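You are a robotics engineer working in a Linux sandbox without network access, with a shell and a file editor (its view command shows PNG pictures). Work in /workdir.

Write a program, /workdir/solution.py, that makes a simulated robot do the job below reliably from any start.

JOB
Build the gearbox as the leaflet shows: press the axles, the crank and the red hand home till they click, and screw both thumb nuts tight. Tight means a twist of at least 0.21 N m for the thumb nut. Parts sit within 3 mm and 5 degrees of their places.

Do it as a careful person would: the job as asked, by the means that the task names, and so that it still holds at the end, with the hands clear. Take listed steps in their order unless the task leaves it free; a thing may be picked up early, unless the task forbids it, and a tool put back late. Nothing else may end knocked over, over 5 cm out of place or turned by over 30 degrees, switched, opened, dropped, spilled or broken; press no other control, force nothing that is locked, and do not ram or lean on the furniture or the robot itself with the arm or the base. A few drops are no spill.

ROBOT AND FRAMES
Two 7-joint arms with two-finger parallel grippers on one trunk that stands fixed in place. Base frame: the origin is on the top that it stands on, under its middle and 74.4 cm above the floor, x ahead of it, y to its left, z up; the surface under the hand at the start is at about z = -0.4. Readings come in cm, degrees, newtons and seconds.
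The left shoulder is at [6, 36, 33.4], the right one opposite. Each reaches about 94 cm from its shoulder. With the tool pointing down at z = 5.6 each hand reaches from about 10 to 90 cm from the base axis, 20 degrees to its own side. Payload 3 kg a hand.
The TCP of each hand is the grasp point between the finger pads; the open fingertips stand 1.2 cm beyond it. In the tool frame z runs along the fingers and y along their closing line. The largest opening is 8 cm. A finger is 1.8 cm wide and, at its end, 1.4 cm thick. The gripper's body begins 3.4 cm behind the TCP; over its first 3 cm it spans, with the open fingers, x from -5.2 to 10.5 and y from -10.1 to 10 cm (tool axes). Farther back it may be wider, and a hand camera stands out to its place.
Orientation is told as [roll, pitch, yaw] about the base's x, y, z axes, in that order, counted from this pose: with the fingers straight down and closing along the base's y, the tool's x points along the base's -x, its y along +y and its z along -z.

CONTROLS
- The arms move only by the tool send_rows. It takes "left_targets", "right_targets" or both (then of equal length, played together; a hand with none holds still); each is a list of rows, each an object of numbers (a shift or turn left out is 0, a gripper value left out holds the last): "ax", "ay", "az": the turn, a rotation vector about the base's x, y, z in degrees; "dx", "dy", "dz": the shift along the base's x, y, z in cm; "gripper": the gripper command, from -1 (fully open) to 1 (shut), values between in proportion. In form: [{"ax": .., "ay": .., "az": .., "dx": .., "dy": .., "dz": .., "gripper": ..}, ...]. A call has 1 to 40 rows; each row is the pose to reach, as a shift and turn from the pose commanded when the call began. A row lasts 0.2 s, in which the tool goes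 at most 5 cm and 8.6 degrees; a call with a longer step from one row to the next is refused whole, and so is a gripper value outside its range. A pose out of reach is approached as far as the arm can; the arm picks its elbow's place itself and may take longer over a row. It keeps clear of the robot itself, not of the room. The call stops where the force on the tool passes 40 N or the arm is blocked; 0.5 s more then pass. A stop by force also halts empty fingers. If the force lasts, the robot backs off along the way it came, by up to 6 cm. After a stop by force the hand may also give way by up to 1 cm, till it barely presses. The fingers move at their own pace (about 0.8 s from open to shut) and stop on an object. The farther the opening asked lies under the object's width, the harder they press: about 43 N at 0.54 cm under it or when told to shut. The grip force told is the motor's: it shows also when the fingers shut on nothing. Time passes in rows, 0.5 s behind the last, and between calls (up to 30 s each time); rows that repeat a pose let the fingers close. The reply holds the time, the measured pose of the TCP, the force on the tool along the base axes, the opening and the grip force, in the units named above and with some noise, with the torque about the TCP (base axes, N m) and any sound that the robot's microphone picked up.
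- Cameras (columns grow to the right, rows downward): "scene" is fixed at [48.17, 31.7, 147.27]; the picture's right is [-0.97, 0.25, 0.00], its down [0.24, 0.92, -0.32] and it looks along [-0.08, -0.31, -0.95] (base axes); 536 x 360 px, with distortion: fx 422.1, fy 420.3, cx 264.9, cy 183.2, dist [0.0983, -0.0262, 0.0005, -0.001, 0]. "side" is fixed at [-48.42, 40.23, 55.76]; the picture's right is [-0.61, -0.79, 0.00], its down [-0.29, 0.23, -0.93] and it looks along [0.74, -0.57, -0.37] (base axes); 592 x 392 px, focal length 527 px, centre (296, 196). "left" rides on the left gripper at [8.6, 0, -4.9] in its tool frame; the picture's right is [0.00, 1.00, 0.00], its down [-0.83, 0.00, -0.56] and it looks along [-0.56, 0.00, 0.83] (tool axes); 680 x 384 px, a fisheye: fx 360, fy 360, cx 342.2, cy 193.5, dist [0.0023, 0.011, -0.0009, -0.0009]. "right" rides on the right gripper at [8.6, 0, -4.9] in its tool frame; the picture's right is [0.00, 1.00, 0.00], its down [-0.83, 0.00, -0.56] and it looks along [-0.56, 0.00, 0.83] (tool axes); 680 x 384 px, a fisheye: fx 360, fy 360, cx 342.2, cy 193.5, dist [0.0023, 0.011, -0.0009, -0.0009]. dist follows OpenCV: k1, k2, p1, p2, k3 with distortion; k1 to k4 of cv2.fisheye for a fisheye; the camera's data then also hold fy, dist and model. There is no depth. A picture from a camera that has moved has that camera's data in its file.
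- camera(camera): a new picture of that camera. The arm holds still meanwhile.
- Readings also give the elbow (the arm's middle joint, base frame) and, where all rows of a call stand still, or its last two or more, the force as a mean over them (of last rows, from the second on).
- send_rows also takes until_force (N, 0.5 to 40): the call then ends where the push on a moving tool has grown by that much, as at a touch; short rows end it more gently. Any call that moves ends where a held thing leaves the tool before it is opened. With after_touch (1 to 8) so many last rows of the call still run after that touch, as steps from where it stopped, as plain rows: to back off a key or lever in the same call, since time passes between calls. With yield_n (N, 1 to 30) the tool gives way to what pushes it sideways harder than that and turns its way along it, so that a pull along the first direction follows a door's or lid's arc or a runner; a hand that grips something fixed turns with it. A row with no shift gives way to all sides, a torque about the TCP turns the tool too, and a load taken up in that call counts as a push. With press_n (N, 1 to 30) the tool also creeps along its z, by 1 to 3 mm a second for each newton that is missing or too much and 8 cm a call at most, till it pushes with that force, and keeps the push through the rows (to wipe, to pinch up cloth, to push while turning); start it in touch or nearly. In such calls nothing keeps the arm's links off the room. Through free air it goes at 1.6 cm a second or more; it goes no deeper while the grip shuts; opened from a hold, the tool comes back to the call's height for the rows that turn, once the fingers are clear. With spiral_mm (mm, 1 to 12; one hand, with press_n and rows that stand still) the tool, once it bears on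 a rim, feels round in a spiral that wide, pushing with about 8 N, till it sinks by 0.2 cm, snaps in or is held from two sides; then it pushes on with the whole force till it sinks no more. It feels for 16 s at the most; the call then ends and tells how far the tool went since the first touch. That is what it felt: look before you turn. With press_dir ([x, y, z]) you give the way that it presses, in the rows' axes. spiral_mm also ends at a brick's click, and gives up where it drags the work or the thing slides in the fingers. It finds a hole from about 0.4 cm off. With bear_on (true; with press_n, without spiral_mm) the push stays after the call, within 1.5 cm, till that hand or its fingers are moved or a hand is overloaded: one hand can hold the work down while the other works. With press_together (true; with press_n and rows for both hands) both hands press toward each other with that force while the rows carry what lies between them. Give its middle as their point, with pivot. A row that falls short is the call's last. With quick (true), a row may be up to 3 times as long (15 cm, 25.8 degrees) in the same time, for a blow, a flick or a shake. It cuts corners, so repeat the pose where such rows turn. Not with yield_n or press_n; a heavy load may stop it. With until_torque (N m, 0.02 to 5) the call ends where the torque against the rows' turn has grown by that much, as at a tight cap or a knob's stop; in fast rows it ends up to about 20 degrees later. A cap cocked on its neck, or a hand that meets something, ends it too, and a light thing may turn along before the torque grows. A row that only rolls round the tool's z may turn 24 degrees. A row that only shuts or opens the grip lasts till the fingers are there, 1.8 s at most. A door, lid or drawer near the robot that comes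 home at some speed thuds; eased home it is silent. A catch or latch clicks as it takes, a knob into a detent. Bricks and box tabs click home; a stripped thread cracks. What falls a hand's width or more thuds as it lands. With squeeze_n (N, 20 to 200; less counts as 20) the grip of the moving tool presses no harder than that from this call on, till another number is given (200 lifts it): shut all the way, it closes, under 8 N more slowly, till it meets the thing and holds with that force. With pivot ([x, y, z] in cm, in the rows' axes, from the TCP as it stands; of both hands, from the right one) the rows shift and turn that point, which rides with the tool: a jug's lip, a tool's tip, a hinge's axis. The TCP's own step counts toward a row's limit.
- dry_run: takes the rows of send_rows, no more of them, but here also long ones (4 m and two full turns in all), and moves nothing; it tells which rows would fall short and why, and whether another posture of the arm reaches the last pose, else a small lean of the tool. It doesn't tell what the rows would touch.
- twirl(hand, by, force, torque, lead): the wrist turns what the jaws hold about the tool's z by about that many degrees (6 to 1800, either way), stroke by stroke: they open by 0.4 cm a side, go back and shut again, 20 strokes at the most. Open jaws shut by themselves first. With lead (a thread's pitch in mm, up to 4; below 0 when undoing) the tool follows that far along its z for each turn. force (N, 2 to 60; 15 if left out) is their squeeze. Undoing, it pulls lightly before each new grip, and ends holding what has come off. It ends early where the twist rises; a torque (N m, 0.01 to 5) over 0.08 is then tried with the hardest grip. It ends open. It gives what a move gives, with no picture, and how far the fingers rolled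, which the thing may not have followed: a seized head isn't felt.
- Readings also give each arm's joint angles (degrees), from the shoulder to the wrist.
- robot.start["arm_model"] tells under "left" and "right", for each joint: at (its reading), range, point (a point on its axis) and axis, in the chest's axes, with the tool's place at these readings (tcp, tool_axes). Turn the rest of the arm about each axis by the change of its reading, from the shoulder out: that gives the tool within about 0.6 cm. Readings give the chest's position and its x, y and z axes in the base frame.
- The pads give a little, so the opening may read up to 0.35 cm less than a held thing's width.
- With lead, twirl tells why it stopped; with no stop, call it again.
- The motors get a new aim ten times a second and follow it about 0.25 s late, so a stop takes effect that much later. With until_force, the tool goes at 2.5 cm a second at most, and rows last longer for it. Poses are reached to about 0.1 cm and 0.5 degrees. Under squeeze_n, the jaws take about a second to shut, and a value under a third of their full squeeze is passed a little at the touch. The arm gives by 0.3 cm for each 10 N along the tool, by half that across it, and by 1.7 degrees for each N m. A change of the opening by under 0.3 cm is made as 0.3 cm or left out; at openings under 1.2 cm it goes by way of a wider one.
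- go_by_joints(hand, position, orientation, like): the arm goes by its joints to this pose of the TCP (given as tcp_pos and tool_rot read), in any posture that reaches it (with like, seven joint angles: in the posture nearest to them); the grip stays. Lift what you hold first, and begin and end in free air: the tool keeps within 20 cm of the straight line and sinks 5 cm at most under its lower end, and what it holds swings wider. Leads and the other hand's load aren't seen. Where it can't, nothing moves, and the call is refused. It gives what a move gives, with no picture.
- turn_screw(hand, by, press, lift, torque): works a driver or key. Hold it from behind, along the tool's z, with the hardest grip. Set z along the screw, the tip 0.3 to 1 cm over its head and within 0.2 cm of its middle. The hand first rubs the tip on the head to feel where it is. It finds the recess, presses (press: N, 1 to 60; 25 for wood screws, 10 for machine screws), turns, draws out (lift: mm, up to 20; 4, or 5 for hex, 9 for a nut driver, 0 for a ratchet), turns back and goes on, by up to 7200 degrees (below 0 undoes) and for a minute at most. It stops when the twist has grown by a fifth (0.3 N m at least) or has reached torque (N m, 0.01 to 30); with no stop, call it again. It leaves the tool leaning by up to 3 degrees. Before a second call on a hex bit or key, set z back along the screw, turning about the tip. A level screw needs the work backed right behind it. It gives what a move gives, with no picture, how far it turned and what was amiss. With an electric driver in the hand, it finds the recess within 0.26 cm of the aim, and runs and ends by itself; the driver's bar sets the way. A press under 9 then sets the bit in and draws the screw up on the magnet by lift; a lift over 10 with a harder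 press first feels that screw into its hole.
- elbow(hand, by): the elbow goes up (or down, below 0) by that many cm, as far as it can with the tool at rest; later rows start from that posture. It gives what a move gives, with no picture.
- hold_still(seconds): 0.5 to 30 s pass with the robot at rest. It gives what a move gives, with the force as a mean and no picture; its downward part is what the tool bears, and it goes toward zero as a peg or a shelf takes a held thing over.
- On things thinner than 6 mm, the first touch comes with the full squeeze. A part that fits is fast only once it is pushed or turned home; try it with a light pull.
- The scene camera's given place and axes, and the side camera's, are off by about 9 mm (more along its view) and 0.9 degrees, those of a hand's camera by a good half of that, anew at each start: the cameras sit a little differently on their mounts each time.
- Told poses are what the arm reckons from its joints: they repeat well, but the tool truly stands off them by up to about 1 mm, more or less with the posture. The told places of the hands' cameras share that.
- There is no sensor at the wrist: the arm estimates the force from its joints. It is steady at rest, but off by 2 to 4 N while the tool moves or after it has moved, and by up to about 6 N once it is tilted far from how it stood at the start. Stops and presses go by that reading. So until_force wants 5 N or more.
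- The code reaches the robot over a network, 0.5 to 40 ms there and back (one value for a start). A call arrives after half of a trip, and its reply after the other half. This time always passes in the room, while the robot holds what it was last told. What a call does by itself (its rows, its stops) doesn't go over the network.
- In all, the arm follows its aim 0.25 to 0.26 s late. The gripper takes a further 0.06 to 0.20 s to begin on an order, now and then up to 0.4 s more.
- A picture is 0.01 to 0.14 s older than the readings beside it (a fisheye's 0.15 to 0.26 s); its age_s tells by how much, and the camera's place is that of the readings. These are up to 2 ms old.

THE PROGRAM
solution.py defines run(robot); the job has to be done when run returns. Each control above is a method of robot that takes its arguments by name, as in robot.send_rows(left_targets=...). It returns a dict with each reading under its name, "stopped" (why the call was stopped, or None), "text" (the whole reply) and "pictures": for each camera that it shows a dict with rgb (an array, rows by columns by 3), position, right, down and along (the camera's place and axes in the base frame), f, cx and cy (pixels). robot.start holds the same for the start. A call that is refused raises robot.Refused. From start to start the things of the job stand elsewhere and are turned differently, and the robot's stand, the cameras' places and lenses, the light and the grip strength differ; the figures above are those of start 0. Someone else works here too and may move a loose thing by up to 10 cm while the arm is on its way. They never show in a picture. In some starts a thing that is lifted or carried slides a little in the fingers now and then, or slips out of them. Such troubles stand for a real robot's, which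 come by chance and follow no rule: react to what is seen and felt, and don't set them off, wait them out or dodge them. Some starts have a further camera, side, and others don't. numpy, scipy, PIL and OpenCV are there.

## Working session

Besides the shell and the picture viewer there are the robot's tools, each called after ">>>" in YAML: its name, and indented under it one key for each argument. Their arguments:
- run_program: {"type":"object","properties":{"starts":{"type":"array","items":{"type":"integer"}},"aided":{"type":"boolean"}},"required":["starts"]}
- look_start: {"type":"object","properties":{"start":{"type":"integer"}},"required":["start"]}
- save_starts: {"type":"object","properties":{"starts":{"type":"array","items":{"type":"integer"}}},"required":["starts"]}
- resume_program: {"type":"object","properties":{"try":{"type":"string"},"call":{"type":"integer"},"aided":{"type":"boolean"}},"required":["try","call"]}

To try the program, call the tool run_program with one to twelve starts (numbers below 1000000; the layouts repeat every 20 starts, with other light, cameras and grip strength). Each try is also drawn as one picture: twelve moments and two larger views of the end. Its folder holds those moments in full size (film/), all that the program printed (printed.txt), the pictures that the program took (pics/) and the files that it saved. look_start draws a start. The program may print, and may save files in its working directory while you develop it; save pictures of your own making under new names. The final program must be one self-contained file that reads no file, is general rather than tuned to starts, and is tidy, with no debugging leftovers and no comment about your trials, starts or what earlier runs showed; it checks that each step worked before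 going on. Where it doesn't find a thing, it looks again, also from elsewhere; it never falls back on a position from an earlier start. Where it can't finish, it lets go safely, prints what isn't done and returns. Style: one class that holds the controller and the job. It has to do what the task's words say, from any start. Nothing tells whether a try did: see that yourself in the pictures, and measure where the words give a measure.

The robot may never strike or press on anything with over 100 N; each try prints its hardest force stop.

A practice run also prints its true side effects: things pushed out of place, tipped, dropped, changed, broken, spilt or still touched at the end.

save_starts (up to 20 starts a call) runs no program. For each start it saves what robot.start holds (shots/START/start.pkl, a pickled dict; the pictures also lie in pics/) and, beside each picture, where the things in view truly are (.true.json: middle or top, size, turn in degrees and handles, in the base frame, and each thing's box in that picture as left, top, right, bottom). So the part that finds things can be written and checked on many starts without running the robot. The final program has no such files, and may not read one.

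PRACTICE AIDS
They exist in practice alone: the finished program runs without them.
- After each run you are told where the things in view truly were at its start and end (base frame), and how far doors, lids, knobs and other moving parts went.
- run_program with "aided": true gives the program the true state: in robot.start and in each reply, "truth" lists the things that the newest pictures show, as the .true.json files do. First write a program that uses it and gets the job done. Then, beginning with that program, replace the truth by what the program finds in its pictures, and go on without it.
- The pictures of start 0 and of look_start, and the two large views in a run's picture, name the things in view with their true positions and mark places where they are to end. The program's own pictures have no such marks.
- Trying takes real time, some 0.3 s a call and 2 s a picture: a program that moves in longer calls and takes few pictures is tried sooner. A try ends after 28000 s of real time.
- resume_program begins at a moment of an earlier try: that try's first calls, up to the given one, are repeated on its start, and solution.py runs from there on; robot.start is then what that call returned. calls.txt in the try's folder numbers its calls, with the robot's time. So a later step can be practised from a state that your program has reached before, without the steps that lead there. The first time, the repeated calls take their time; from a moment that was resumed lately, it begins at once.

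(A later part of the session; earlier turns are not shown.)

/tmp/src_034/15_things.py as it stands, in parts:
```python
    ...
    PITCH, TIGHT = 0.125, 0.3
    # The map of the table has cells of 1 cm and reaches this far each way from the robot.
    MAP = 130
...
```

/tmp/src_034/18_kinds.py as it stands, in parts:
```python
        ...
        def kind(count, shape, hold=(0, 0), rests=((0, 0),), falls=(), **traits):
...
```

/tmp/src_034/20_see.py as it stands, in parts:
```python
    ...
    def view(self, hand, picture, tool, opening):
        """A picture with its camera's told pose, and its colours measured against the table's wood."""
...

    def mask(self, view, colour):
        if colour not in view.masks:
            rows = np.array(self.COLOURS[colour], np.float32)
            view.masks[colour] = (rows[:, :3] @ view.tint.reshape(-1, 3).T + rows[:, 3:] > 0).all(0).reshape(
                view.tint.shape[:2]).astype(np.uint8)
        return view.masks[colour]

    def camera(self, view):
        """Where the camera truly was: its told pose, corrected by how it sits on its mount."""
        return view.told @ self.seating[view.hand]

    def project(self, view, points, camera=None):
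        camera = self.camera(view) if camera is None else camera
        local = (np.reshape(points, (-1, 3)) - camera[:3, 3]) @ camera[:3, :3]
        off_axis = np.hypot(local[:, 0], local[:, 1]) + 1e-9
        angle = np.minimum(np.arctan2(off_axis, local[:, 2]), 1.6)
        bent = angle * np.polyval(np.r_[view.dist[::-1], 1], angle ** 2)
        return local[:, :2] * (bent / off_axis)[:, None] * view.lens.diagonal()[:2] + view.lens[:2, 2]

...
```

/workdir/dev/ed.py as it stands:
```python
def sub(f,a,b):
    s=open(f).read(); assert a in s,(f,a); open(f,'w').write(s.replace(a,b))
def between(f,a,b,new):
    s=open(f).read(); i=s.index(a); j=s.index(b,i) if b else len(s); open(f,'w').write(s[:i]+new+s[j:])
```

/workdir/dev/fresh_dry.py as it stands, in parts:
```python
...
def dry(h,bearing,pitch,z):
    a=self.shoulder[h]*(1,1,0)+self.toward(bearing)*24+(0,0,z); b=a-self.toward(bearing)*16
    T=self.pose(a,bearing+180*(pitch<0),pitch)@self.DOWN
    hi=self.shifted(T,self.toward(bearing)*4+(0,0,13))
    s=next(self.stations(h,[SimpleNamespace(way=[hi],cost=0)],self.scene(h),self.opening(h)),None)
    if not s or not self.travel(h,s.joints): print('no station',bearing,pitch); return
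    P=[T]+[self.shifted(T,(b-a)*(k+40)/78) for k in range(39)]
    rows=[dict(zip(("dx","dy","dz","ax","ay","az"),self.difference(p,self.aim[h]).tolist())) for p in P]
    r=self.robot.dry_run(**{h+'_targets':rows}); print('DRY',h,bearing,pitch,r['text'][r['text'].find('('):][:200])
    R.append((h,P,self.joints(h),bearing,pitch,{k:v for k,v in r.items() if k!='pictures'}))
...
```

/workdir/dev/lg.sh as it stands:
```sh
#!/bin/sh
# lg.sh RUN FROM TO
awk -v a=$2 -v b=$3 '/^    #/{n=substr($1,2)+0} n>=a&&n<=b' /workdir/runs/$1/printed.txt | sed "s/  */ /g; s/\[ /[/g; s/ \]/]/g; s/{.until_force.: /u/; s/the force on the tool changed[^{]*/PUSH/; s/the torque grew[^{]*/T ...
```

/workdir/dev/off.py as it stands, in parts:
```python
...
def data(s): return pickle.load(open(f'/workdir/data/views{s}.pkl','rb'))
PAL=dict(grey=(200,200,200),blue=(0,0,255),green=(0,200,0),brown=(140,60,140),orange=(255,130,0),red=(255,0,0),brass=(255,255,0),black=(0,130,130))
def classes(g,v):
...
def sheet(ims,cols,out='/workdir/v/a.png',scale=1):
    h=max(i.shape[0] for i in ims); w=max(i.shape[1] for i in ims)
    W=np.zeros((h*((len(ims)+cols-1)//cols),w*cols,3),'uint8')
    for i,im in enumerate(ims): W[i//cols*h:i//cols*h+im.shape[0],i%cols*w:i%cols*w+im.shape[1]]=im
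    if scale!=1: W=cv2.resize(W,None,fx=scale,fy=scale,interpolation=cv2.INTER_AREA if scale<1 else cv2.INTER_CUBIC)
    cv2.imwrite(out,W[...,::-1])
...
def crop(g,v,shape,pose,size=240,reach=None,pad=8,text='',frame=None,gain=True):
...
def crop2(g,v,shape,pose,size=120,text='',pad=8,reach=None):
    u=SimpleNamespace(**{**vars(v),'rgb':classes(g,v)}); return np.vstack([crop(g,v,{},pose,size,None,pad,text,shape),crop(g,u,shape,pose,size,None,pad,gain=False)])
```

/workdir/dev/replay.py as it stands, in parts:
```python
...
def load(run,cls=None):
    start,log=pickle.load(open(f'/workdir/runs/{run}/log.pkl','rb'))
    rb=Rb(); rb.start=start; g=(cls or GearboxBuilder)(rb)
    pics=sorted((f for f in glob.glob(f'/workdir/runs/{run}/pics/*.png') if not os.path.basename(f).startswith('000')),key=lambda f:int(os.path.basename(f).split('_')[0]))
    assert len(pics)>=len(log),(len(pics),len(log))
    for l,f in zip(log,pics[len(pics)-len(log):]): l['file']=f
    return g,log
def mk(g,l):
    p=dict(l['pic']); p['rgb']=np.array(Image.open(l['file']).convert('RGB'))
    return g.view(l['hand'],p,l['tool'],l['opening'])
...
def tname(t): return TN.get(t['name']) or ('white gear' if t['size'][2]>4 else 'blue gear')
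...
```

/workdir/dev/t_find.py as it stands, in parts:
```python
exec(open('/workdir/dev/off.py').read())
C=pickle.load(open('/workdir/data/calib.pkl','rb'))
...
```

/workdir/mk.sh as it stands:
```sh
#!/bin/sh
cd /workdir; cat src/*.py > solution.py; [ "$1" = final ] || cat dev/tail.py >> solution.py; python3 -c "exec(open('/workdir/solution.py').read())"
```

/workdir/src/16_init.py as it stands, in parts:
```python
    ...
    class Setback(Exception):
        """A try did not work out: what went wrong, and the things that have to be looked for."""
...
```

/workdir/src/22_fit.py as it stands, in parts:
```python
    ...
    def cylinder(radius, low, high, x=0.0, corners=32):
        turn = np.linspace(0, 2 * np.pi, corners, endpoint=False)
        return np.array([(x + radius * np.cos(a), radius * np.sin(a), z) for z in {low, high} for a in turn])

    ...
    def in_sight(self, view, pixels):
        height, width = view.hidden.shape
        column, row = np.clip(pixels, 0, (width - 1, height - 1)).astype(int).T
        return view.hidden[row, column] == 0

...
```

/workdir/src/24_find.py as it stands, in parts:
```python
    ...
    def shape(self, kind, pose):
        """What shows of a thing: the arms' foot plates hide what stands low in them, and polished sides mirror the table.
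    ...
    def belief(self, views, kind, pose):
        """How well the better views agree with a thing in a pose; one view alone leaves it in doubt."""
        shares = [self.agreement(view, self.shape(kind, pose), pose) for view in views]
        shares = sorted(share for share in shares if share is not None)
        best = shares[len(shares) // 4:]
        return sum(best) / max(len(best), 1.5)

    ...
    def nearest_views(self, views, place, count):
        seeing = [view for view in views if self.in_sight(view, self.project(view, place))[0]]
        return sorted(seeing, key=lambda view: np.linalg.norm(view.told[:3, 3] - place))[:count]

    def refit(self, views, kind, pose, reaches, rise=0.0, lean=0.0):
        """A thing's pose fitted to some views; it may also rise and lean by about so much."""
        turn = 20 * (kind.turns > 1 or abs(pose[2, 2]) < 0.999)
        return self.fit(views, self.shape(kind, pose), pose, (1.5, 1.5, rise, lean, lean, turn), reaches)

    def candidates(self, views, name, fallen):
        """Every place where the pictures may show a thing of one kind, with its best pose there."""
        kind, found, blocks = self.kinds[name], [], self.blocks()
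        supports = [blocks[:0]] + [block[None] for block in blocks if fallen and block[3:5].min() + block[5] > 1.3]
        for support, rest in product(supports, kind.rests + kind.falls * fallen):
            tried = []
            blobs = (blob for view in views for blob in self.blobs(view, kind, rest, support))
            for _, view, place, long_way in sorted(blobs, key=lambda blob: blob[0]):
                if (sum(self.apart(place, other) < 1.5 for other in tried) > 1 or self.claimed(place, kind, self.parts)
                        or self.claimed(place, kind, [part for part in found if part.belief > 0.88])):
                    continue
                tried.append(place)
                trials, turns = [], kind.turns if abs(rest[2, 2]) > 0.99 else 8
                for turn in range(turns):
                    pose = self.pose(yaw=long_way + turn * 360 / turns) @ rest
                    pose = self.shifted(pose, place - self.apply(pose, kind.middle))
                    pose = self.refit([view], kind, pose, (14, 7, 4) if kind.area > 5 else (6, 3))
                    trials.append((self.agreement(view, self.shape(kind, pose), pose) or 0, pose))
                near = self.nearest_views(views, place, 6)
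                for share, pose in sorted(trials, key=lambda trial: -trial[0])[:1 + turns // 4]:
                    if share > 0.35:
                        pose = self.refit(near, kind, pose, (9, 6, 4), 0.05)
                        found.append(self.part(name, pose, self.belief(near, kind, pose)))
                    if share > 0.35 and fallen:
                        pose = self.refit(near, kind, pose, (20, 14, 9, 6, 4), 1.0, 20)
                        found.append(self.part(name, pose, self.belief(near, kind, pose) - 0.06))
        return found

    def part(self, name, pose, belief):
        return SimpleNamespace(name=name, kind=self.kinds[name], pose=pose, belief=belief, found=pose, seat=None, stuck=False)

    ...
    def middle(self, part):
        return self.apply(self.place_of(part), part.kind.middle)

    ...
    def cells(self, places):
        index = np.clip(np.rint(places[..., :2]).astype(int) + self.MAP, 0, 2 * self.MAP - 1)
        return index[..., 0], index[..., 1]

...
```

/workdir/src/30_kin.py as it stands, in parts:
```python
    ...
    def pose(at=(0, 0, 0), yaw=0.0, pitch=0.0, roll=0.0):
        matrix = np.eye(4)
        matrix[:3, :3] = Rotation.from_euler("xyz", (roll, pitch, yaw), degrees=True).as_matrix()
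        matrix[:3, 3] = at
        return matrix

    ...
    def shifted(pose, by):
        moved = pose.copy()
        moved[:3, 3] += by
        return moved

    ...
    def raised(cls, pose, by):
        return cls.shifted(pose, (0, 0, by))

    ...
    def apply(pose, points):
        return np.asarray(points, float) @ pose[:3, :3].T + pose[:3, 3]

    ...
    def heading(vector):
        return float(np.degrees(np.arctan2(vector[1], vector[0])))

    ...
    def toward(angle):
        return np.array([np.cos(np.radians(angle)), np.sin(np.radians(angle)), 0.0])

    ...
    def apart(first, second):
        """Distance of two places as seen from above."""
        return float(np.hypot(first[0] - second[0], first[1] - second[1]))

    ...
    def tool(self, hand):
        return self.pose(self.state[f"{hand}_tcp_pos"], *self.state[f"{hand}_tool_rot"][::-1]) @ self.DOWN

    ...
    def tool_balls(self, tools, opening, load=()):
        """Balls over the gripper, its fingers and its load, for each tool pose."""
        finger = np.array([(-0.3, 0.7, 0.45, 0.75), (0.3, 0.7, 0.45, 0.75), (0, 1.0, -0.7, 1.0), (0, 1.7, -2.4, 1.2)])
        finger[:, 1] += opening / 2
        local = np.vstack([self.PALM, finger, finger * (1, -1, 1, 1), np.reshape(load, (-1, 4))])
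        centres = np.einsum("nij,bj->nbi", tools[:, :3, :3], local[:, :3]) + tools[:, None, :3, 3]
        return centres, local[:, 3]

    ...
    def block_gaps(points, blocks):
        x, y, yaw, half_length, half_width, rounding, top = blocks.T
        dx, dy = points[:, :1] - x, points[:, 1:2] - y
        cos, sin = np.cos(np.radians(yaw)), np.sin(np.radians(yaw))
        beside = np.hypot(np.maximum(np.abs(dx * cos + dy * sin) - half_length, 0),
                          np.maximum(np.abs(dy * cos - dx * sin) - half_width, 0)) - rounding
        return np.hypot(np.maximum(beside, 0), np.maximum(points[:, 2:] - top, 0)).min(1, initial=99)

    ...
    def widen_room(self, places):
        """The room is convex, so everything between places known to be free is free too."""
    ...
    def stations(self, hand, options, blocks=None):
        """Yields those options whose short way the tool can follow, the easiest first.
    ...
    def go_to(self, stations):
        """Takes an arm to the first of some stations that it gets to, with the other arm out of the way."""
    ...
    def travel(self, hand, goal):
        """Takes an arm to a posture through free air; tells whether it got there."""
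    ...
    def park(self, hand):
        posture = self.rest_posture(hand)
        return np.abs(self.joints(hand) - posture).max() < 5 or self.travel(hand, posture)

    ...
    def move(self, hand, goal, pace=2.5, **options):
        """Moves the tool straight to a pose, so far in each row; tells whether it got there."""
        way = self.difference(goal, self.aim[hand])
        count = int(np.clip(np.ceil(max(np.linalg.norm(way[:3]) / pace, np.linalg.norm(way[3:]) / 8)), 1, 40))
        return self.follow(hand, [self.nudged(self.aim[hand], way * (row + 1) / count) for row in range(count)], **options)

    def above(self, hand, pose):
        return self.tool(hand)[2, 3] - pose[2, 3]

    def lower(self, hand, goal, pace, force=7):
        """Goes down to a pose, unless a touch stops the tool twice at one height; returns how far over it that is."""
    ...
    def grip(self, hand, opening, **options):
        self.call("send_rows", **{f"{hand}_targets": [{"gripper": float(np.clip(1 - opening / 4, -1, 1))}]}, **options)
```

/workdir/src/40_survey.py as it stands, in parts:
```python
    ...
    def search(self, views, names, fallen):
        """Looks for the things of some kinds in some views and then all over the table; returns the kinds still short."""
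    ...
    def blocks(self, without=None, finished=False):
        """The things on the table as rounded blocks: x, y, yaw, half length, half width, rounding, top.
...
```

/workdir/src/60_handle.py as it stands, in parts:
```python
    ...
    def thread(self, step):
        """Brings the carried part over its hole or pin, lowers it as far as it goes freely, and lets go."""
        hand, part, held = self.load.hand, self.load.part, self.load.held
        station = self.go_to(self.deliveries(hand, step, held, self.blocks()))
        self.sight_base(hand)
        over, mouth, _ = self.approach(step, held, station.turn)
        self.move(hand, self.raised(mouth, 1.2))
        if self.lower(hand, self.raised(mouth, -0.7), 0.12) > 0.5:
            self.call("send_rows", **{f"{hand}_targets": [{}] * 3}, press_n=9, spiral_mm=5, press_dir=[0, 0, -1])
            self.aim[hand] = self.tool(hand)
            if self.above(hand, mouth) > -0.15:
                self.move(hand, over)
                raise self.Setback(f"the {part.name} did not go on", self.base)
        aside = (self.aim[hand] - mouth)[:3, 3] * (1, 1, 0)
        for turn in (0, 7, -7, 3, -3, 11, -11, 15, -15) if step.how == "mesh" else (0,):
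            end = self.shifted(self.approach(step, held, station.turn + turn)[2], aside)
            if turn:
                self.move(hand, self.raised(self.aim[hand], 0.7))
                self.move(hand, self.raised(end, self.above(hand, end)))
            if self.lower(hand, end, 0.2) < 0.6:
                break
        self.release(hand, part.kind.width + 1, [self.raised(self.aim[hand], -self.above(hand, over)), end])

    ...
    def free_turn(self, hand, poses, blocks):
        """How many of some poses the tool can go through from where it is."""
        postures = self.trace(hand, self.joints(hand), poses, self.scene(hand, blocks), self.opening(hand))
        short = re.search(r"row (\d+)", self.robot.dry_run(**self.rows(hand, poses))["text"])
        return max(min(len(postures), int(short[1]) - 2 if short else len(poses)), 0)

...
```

```bash
cd /workdir && grep -B1 "passed its limit" runs/0[0-2]*/printed.txt runs/03[0-4]*/printed.txt | sed 's/runs.//; s/printed.txt//; s/  */ /g; s/the force on the tool passed its//; s/(the read.*//' | cut -c1-180;  sh dev/lg.sh 036_start4 249 266 | sed 's/ Tz.*op/ op/';  sh dev/lg.sh 036_start4 300 312 | sed 's/ Tz.*op/ op/'
```

```text
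013_start3/- #54 r go_b [ 41.99 -60.25 32.17] [ 0.1 4.5 -37.3] F [ -2.2 31.4 -14.5] op 8.0 0.1 
013_start3/: #55 r go_b [ 41.94 -60.19 32.2 ] [ -0.5 3.9 -37.8] F [0.9 0.9 0.9] op 8.0 0.0 stopped (right hand):  limit at 54 N 
--
017_start18/- foot 1.2715647036692035
017_start18/: #181 r send {'press_n': 30} [ 28.76 -18.33 6.82] [ 0. -20.2 -162.3] F [-2.6 -2.5 3.5] op 0.8 32.9 stopped in row 5 (right hand):  limit at 41 N 
 #250 look ([11.7, -23.5, 1.7], -120.0, 0, [-1.0, 4.3])
 agree pick 0.88
 #251 r [11.9 -22.94 5.73] [-0.4 50.2 44.2] F [-2.1 0.6 0.4] op 3.56 0.0 
 #252 r u10} [11.92 -22.95 2.72] [-0.4 50.1 44.2] F [-2. -0.3 0.2] op 3.56 0.1 
 #253 r {squeeze_n: 200} [11.92 -22.95 2.72] [-0.4 50.1 44.2] F [-1.8 -0.3 0.2] op 1.7 41.0 
 #254 r [11.91 -22.96 5.75] [-0.4 50.1 44.2] F [-0.6 -0.5 -2.3] op 1.7 41.1 
 #255 r [14.09 -20.82 8.35] [-0.4 50.2 44.1] F [-0.8 -0.6 -3.2] op 1.7 41.6 
 picked: op 1.7 held [-2.67 0. 2.56]
 #256 r go_b [19.74 -10.29 15.4] [-0.4 50.1 44.2] F [-1.7 0.2 -0.7] op 1.7 41.3 
 #257 r go_b [25.42 9.75 16.6] [5.4 45.3 20.4] F [-1.2 -1.3 -1.2] op 1.7 40.9 
 #258 r go_b [31.87 24.85 13.87] [-0.2 50. -13.3] F [-1.3 -0.8 -1.3] op 1.7 41.3 
 #260 look ([31.3, 25.0, 12.8], -178.0, 0, [10.2, 15.5])
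 #260 support 0.88
 #261 r [31.98 24.85 12.02] [-0.2 50. -13.2] F [-1. 0.1 -0.3] op 1.7 41.1 
 #262 r u7} [32.06 24.8 10.99] [-0.2 50. -13.3] F [-0.6 -1.1 0.5] op 1.7 41.3 PUSH
 #263 r [31.94 24.86 11.23] [-0.2 50. -13.3] F [0.2 -0.8 -1.4] op 1.7 40.9 
 #264 r u7} [32.01 24.92 11.] [-0.6 50.1 -13.6] F [-1.1 0.5 -0.1] op 1.7 41.4 PUSH
 #265 r {press_n: 9, spiral_mm: 5, press_dir: [0, 0, -1]} [31.54 25.17 11.] [-0.4 50. -13.4] F [0.1 -1.6 5.9] op 1.7 40.4 {the right tool went
 #266 r [31.88 24.76 13.48] [-0.5 50.1 -13.5] F [-0.9 -1.7 -2.4] op 1.7 41.2 
Setback: the green gear did not go on.
 #300 r u10} [11.8 -22.75 2.71] [0. 50.2 44.4] F [-0.6 1. 1.5] op 3.62 0.1 
 #301 r {squeeze_n: 200} [11.79 -22.76 2.71] [0. 50.2 44.3] F [-0.6 0.9 1.5] op 1.7 40.7 
 #302 r [11.74 -22.75 5.74] [0. 50.2 44.4] F [-1.1 0.4 -1.5] op 1.7 41.1 
 #303 r [13.97 -20.56 8.36] [0. 50.2 44.3] F [-0.9 -0.7 -1.6] op 1.7 40.9 
 picked: op 1.7 held [-2.66 0. 2.55]
 #304 r go_b [34.34 -9.66 11.24] [16.7 46.2 30.8] F [-1.3 -0.6 -1.] op 1.7 41.0 
 #305 r go_b [37.61 8.17 12.29] [7.8 47.5 13.5] F [-2.3 -1.3 -2.] op 1.7 41.7 
 #306 r go_b [31.95 24.91 13.83] [0.3 50.1 1.8] F [-1.3 1. 0.1] op 1.7 40.8 
 #308 look ([31.3, 24.9, 12.8], -163.0, 0, [10.1, 15.5])
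 #308 support 0.87
 #309 r [32.09 24.84 12.05] [0.3 50.1 1.9] F [-2.7 1.2 -1.] op 1.7 40.9 
 #310 r u7} [32.03 24.87 10.14] [0.2 50.1 1.8] F [-1.2 -0.4 0.9] op 1.7 41.2 
 #311 r u7} [32.08 24.94 7.99] [0.1 50. 1.7] F [0.3 0.4 1.8] op 1.7 40.4 
 #312 r [32.03 24.91 7.92] [0.1 50. 1.7] F [-1.6 -0.2 -1.6] op 2.81 0.1 
```

```bash
cd /workdir && python3 - <<'EOF'
import sys,re; sys.path.insert(0,'dev')
from ed import *
H='src/60_handle.py'
between(H,'        self.move(hand, self.raised(mouth, 1.2))','        for turn in (0, 7','''        sideways = self.heading(mouth[:3, 1])
        self.move(hand, self.raised(mouth, 1.2))
        for along, across in self.PECKS:
            aside = along * self.toward(sideways - 90) + across * self.toward(sideways)
            if along or across:
                self.move(hand, self.shifted(self.raised(mouth, self.above(hand, mouth)), aside))
            if self.lower(hand, self.shifted(self.raised(mouth, -0.7), aside), 0.12) < 0.45:
                break
            self.move(hand, self.raised(self.aim[hand], 0.5))
        else:
            self.move(hand, over)
            raise self.Setback(f"the {part.name} did not go on", self.base)
''')
sub('src/15_things.py','''    # The map of the table''','''    # Where a hole is felt for, in turn: along the fingers' pads, where a part may be off most, and across them.
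    PECKS = ((0, 0), (0.2, 0), (-0.2, 0), (0, 0.18), (0, -0.18), (0.4, 0), (-0.4, 0),
             (0.25, 0.2), (-0.25, -0.2), (0.25, -0.2), (-0.25, 0.2), (0.6, 0), (-0.6, 0))
    # The map of the table''')
EOF
cat dev/fresh_drop.py | head -30; ls -d runs/029*; for r in runs/029*; do echo $r; grep -c look $r/printed.txt; grep -E "^DROP|^drop" $r/printed.txt | cut -c1-200 | head -20; done
```

```text
import pickle
self.steps=[]
def save(): self.states[self.n]=pickle.dumps(dict({k:getattr(self,k) for k in 'parts base seating table wood margin free walls tints'.split()},left=1))
B=self.base.pose; H=[p for p in self.parts if p.name=='holder'][0].pose
for name,where,tilt,fall in [('axle',self.apply(B,(8.175,0,1.6)),0,0),('axle',self.apply(B,(-5,0,2)),10,2),('axle',None,10,3),('axle',self.apply(B,(0,4,2)),10,2),('tall collar',self.apply(B,(11,1,2)),35,2),('sleeve',None,20,2),('pinion',None,45,1),('short collar',None,45,6),('nut',None,45,7),('red hand',None,45,6),('white gear',self.apply(B,(0,6,2)),0,2),('blue gear',None,45,8)]:
  try:
    ps=[s for p in self.parts if p.name==name for h in self.HANDS for s in self.pickups(h,p,0)] or [s for p in self.parts if p.name==name for h in self.HANDS for s in self.pickups(h,p,20)]
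    if not ps: continue
    pk=min(ps,key=lambda s:s.cost); part=pk.part; h=pk.hand; held=self.pick(pk)
    if where is None: where=self.free_spots(part,(h,))[0]
    opts=[]
    for yaw in range(0,360,30):
        t=self.pose(yaw=yaw,pitch=tilt+np.degrees(np.arctan2(held[0,2],-held[2,2])))@self.DOWN
        t[:3,3]=(*(where-(t@held)[:3,3])[:2],where[2]+fall-self.apply(t@held,part.kind.corners)[:,2].min()); opts.append(SimpleNamespace(way=[self.raised(t,5),t],cost=0))
    s=next(self.stations(h,opts,self.scene(h,True,[part]),4),None)
    self.parts[:]=[p for p in self.parts if p is not part]
    if s: self.go_to([s],self.load(part,held)); self.move(h,s.way[1],.3,until_force=10)
    self.grip(h,part.kind.width+1.5); self.move(h,self.raised(self.aim[h],5)); save()
    print('DROP',self.n,name,where); self.inspect(np.r_[(self.tool(h)@held)[:2,3],self.table+1],3,16)
  except self.Setback as e: print('Setback:',e); self.grip(h,6); self.parts[:]=[p for p in self.parts if p is not part]
save(); print('DROP',self.n,'sweep'); self.cur=None; self.sweep()
runs/029_start41
runs/029_start43
runs/029_start48
runs/029_start57
runs/029_start41
97
DROP 125 axle [27.05 24.56  1.46]
DROP 147 axle [27.98 37.7   1.86]
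DROP 171 axle [34.   68.   -0.14]
DROP 197 axle [31.62 32.43  1.86]
DROP 235 sleeve [43.   50.   -0.14]
DROP 259 pinion [37.   59.   -0.14]
DROP 284 short collar [ 43.   -13.    -0.14]
DROP 312 nut [46.   29.   -0.14]
DROP 337 red hand [52.    8.   -0.14]
DROP 362 blue gear [40.   68.   -0.14]
DROP 371 sweep
runs/029_start43
93
DROP 96 axle [30.56  7.33  0.7 ]
DROP 125 axle [30.65 20.5   1.1 ]
DROP 156 axle [43.  41.  -0.9]
DROP 182 axle [34.62 15.47  1.1 ]
DROP 207 tall collar [31.54  4.5   1.1 ]
DROP 231 sleeve [43.  -4.  -0.9]
DROP 259 pinion [58.  47.  -0.9]
DROP 284 short collar [ 28.  -13.   -0.9]
DROP 313 nut [ 25.  -13.   -0.9]
DROP 338 red hand [ 25.  -13.   -0.9]
DROP 362 white gear [36.62 15.46  1.1 ]
DROP 371 sweep
runs/029_start48
83
DROP 103 axle [43.   44.   -0.68]
DROP 131 axle [34.59 23.05  1.32]
DROP 157 tall collar [32.44 11.86  1.32]
DROP 183 sleeve [ 28.   -13.    -0.68]
DROP 209 short collar [40.   -7.   -0.68]
DROP 233 nut [52.   14.   -0.68]
DROP 261 red hand [52.    8.   -0.68]
DROP 285 white gear [36.59 23.2   1.32]
DROP 309 blue gear [43.   53.   -0.68]
DROP 318 sweep
runs/029_start57
77
DROP 102 tall collar [31.03 -0.07  1.95]
DROP 126 sleeve [ 46.   -22.    -0.05]
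DROP 152 pinion [16.   23.   -0.05]
DROP 190 nut [46.   20.   -0.05]
DROP 217 red hand [ 43.   -16.    -0.05]
DROP 247 white gear [35.6  11.12  1.95]
DROP 271 blue gear [37.   53.   -0.05]
DROP 280 sweep
```

```bash
cd /workdir/dev && cat > t_drop.py <<'EOF'
from t_sup import *
import re
def drops(run):
    g,log=load(run); S=pickle.load(open(f'/workdir/runs/{run}/states.pkl','rb'))
    for m in re.finditer(r'^DROP (\d+) ([a-z ]+) \[(.*)\]',open(f'/workdir/runs/{run}/printed.txt').read(),re.M):
        n=int(m[1]); st=pickle.loads(S[n]); st.pop('left'); vars(g).update(st); g.widen_room(g.free)
        g.parts=[g.part(p.name,p.pose,p.belief) for p in g.parts]; g.base=[p for p in g.parts if p.name=='base'][0]
        L=[l for l in log if l['n']>n][:3]; yield g,n,m[2],np.array(m[3].split(),float),[mk(g,l) for l in L],L
if __name__=='__main__':
  ims=[]
  for run in ('029_start41','029_start43','029_start48'):
    for g,n,name,where,V,L in drops(run):
        if name!='axle': continue
        T=[t for l in L for t in l['truth'] if tname(t)==name and (t['tilt']>3 or g.apart(t['centre'],where)<2)]
        t=min(T,key=lambda t:g.apart(t['centre'],where)) if T else None; print(run,n,where,t and (t['centre'],t['tilt']))
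        if t and t['tilt']>20:
            for v in V:
                if g.in_sight(v,g.project(v,t['centre']))[0]: ims.append(crop2(g,v,{'x':[g.cylinder(4.2,0,0)]},g.pose(t['centre']),150,str(n),0))
  sheet(ims,9)
EOF
python3 t_drop.py
```

```text
029_start41 125 [27.05 24.56  1.46] None
029_start41 147 [27.98 37.7   1.86] None
029_start41 171 [34.   68.   -0.14] ([36.9, 71.8, 0.3], 90)
029_start41 197 [31.62 32.43  1.86] ([36.9, 71.8, 0.3], 90)
029_start43 96 [30.56  7.33  0.7 ] ([30.6, 7.3, 4.5], 0)
029_start43 125 [30.65 20.5   1.1 ] ([34.3, 18.2, 1.5], 90)
029_start43 156 [43.  41.  -0.9] ([34.3, 18.2, 1.5], 90)
029_start43 182 [34.62 15.47  1.1 ] ([34.3, 18.2, 1.5], 90)
029_start48 103 [43.   44.   -0.68] None
029_start48 131 [34.59 23.05  1.32] ([37.4, 18.9, -0.3], 90)
```

View /workdir/v/a.png

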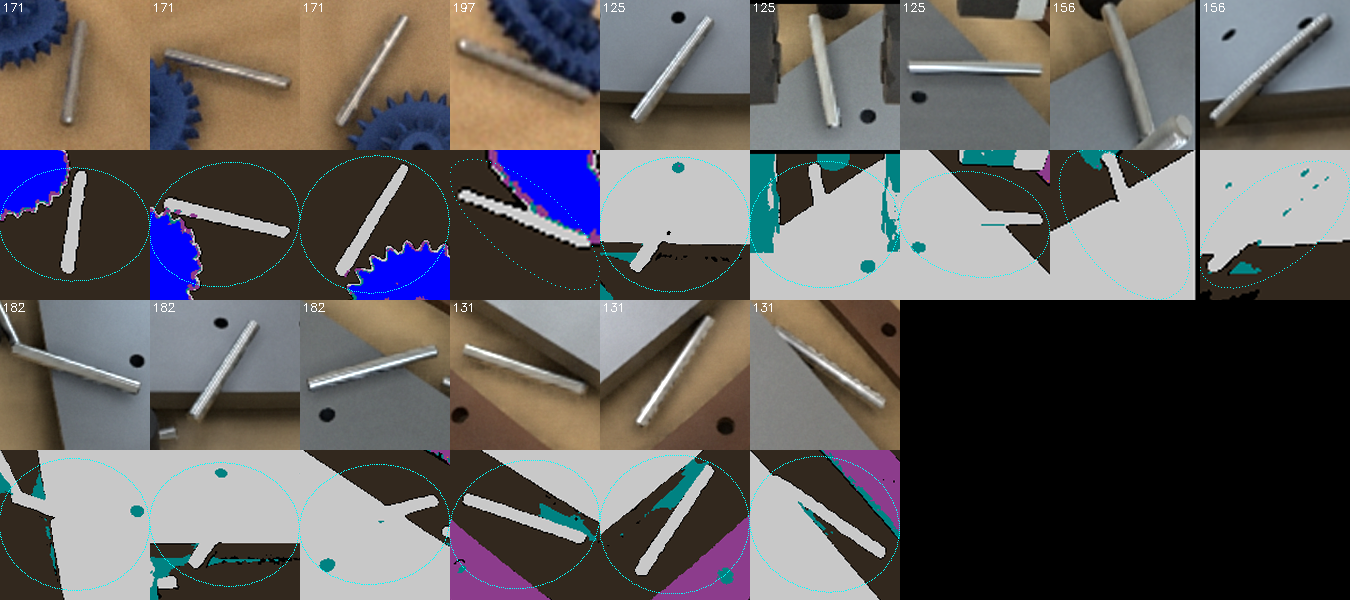

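```bash
cd /workdir && python3 - <<'EOF'
import sys,re; sys.path.insert(0,'dev')
from ed import *
between('src/20_see.py','    def mask(self','    def camera(','''    def mask(self, view, colour):
        """The pixels of a colour. Steel has to stand out from what is round it, as it may lie on the grey base."""
        if colour not in view.masks:
            rows = np.array(self.COLOURS[colour], np.float32)
            mask = (rows[:, :3] @ view.tint.reshape(-1, 3).T + rows[:, 3:] > 0).all(0).reshape(view.tint.shape[:2])
            if colour == "steel":
                ratio = (cv2.blur(view.rgb, (3, 3)) + 4.0) / (cv2.medianBlur(view.rgb, 61) + 4.0)
                odd = cv2.medianBlur(((ratio.mean(2) > 1.08) | (np.ptp(np.log(ratio), axis=2) > 0.12)).astype(np.uint8), 3)
                mask &= cv2.morphologyEx(odd, cv2.MORPH_CLOSE, np.ones((5, 5))) > 0
            view.masks[colour] = mask.astype(np.uint8)
        return view.masks[colour]

''')
sub('dev/off.py',"black=(0,130,130))","black=(0,130,130),steel=(255,120,255))")
EOF
cd dev; python3 t_drop.py >/dev/null
```

```text
(no output)
```

View /workdir/v/a.png

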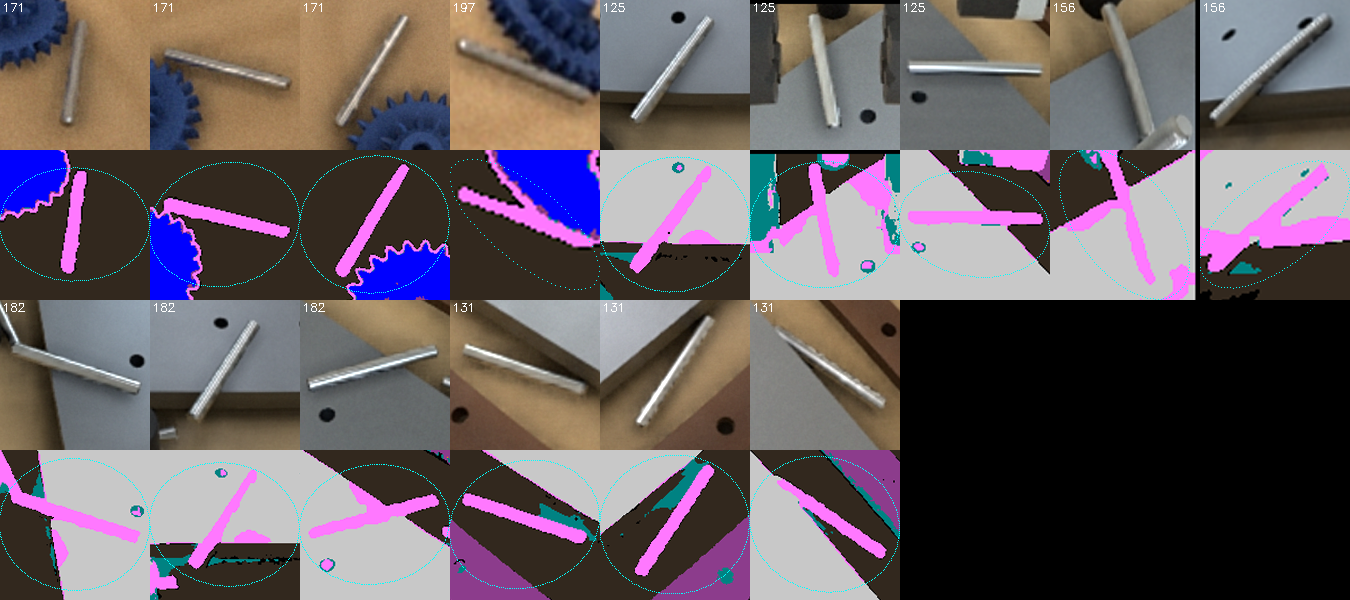

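```bash
cd /workdir && python3 - <<'EOF'
import sys,re; sys.path.insert(0,'dev')
from ed import *
between('src/20_see.py','    def mask(self','    def camera(','''    def mask(self, view, colour):
        """The pixels of a colour. Steel is a narrow band, of grey or of more light, as it may lie on the grey base."""
        if colour not in view.masks:
            rows = np.array(self.COLOURS[colour], np.float32)
            mask = (rows[:, :3] @ view.tint.reshape(-1, 3).T + rows[:, 3:] > 0).all(0).reshape(view.tint.shape[:2])
            if colour == "steel":
                layers = cv2.medianBlur(np.dstack([mask, view.tint[..., 2], mask]), 5)
                narrow = cv2.morphologyEx(layers, cv2.MORPH_TOPHAT, np.ones((35, 35))).max(2) > 0.16
                mask &= cv2.morphologyEx(narrow.astype(np.uint8), cv2.MORPH_CLOSE, np.ones((5, 5))) > 0
            view.masks[colour] = mask.astype(np.uint8)
        return view.masks[colour]

''')
EOF
cd dev; python3 t_drop.py >/dev/null; cat > t_drop2.py <<'EOF'
from t_drop import *
from multiprocessing import Pool
def one(run):
    out=[]; ims=[]
    for g,n,name,where,V,L in drops(run):
        t=time.time(); C=sorted(g.candidates(V,name,True),key=lambda p:-p.belief)
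        C=[c for c in C if g.apart(g.middle(c),where)<14]
        if not C: out.append(f'{n} {name} none'); ims.append(crop(g,V[0],{'x':[g.cylinder(7,0,0)]},g.pose(where),130,None,0,f'{n} NO {name}')); continue
        c=C[0]; D=[d.belief for d in C if g.apart(g.middle(d),g.middle(c))>2]
        out.append(f'{n} {name} {c.belief:.2f}/{max(D+[0]):.2f} up {c.pose[2,2]:.2f} z {g.apply(c.pose,c.kind.corners)[:,2].min()-g.table:.1f} {time.time()-t:.0f}s')
        v=g.nearest_views(V,g.middle(c),1)[0]; ims.append(crop(g,v,c.kind.shape,c.pose,130,None,10,f'{n} {c.belief:.2f}'))
    return run+' '+'; '.join(out),ims
R=Pool(2).map(one,('029_start41','029_start43','029_start48','029_start57'))
for r in R: print(r[0])
sheet([i for r in R for i in r[1]],10,'/workdir/v/b.png')
EOF
OMP_NUM_THREADS=1 python3 t_drop2.py
```

```text
029_start41 125 axle 0.42/0.27 up 0.24 z 1.6 1s; 147 axle 0.31/0.28 up 0.00 z 1.7 0s; 171 axle 0.90/0.15 up 0.00 z -0.0 1s; 197 axle 0.63/0.38 up 0.00 z 0.8 2s; 235 sleeve 0.80/0.00 up 1.00 z -0.0 0s; 259 pinion 0.90/0.00 up -0.22 z 0.0 0s; 284 short collar 0.96/0.00 up 1.00 z 0.0 0s; 312 nut 0.90/0.00 up 1.00 z -0.1 0s; 337 red hand 0.95/0.00 up -1.00 z 0.1 1s; 362 blue gear 0.90/0.00 up 1.00 z -0.0 0s
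029_start43 96 axle 0.42/0.37 up 0.00 z 1.6 2s; 125 axle 0.77/0.54 up -0.02 z 2.1 3s; 156 axle 0.71/0.50 up 0.00 z 0.2 1s; 182 axle 0.67/0.66 up 0.00 z 0.0 2s; 207 tall collar 0.79/0.00 up 0.00 z 1.8 1s; 231 sleeve 0.83/0.00 up 1.00 z 0.0 1s; 259 pinion 0.90/0.00 up -0.22 z 0.0 0s; 284 short collar 0.92/0.00 up 1.00 z 0.0 0s; 313 nut 0.93/0.48 up 1.00 z -0.5 1s; 338 red hand 0.92/0.00 up -1.00 z 0.1 1s; 362 white gear none
029_start48 103 axle 0.82/0.40 up 0.00 z 0.0 2s; 131 axle 0.82/0.00 up 0.04 z 0.0 1s; 157 tall collar 0.86/0.52 up 0.00 z 1.8 1s; 183 sleeve 0.89/0.37 up 0.00 z -0.0 1s; 209 short collar 0.91/0.00 up 1.00 z 0.0 1s; 233 nut 0.97/0.00 up 1.00 z 0.0 1s; 261 red hand 0.96/0.00 up 0.00 z 0.0 1s; 285 white gear none; 309 blue gear 0.90/0.00 up 1.00 z -0.0 0s
029_start57 102 tall collar 0.87/0.00 up 0.00 z 1.8 1s; 126 sleeve 0.77/0.00 up 1.00 z -0.0 1s; 152 pinion 0.96/0.36 up -0.22 z 0.0 1s; 190 nut 0.93/0.00 up 1.00 z -0.5 1s; 217 red hand 0.87/0.00 up -1.00 z 0.0 1s; 247 white gear none; 271 blue gear 0.92/0.00 up 1.00 z -0.0 0s
```

View /workdir/v/b.png

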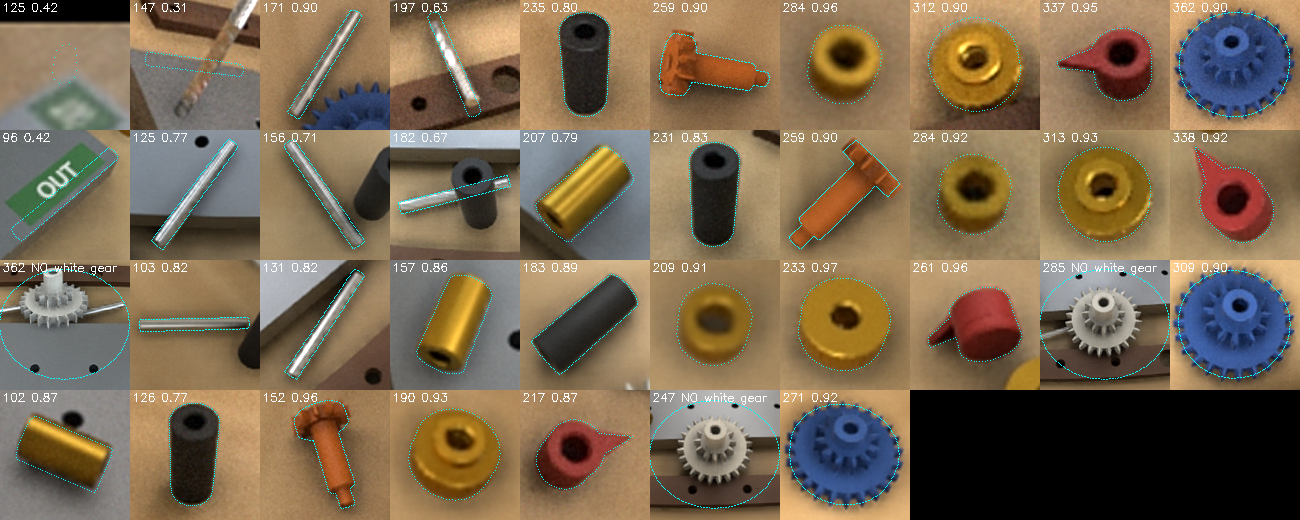

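```bash
cd /workdir && python3 - <<'EOF'
import sys,re; sys.path.insert(0,'dev')
from ed import *
sub('src/24_find.py','''                    if share > 0.35:
                        pose = self.refit(near, kind, pose, (9, 6, 4), 0.05)
                        found.append(self.part(name, pose, self.belief(near, kind, pose)))
                    if share > 0.35 and fallen:
                        pose = self.refit(near, kind, pose, (20, 14, 9, 6, 4), 1.0, 20)
                        found.append(self.part(name, pose, self.belief(near, kind, pose) - 0.06))
''','''                    floor = self.apply(pose, kind.corners)[:, 2].min()
                    for reaches, rise, lean in (((9, 6, 4), 0.05, 0), ((20, 14, 9, 6, 4), 1, 20))[:(share > 0.35) * (1 + fallen)]:
                        pose = self.refit(near, kind, pose, reaches, rise, lean)
                        sunk = max(floor - 0.2 - self.apply(pose, kind.corners)[:, 2].min(), 0) * fallen
                        found.append(self.part(name, pose, self.belief(near, kind, pose) - lean / 330 - min(sunk, 0.3)))
''')
EOF
cat > dev/fresh.py <<'EOF'
import pickle,re
self.skip=set(range(20)); R=[]
h='right'; self.park('left'); self.grip(h,0)
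sp=np.array(list(product(range(20,60,2),range(-70,20,2),[self.table]))); room=np.minimum(self.block_gaps(sp,self.blocks()),cv2.distanceTransform(self.wood,cv2.DIST_L2,5)[self.cells(sp)]); room=np.minimum(room,self.margin[self.cells(sp)]-4)
room[np.abs(np.hypot(*(sp-self.shoulder[h]).T[:2])-50)>14]=0
for pitch in (0,45,55,62,70,80,-20,-28,-36,-45):
    opts=[]
    for c in sp[np.argsort(-room)[:25:4]]:
      for yaw in range(0,360,30):
        T=self.pose(c+self.toward(yaw)*5*np.sign(pitch)+(0,0,8),yaw,pitch)@self.DOWN
        C,r=self.tool_balls(self.raised(T,-7)[None],0)
        if (self.block_gaps(C[0],self.blocks())-r).min()>1: opts.append(SimpleNamespace(way=[self.raised(T,3),T],opening=0,cost=0))
    try: s=self.go_to(self.stations(h,opts,self.blocks()))
    except self.Setback: print('  TOUCH none',pitch); continue
    G=self.raised(s.way[-1],-7.5); self.lower(h,G,.2); print('  TOUCH',pitch,round(self.tool(h)[2,3]-self.table,2)); self.move(h,s.way[0])
def dry(h,foot,bearing,pitch,z):
    a=self.shoulder[foot]*(1,1,0)+self.toward(bearing)*24+(0,0,z); b=a-self.toward(bearing)*16
    T=self.pose(a,bearing+180*(pitch<0),pitch)@self.DOWN
    hi=self.shifted(T,self.toward(bearing)*6+(0,0,13))
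    s=next(self.stations(h,[SimpleNamespace(way=[hi],cost=0,opening=2.6)]),None)
    if not s or not self.travel(h,s.joints): print('  no station',h,bearing,pitch); return
    P=[T]+[self.shifted(T,(b-a)*(k+24)/62) for k in range(39)]
    t=self.robot.dry_run(**self.rows(h,P))['text']; m=re.search(r'row (\d+)',t)
    print('  DRY',h,bearing,pitch,z,m and round(self.apart(P[max(int(m[1])-2,0)][:3,3],self.shoulder[foot]),1),t[t.find('(',t.find('short')):][:50] if not R else ''); R.append(t)
self.grip('right',2.6)
for bearing in (-90,-50,-20):
    for pitch,z in (35,1),(50,1),(57,2),(64,2),(72,3),(-24,1),(-35,3): dry('right','left',bearing,pitch,z)
self.park('right'); self.grip('left',2.6)
for bearing in (-50,):
    for pitch,z in (57,2),(64,2),(72,3),(-24,1),(-35,3): dry('left','left',bearing,pitch,z)
EOF
./mk.sh; grep -h DRY runs/032_start31/printed.txt | head -2 | cut -c1-250
```

```text
DRY left -70 20 (row 2: the arm would meet the robot's body; short by 2.9 cm and 0.0 degrees; no clear posture reaches the last pose from here)
DRY left -70 35 (row 6: the arm would meet the robot's body; short by 0.5 cm and 0.0 degrees; no clear posture reaches the last pose from here)
```

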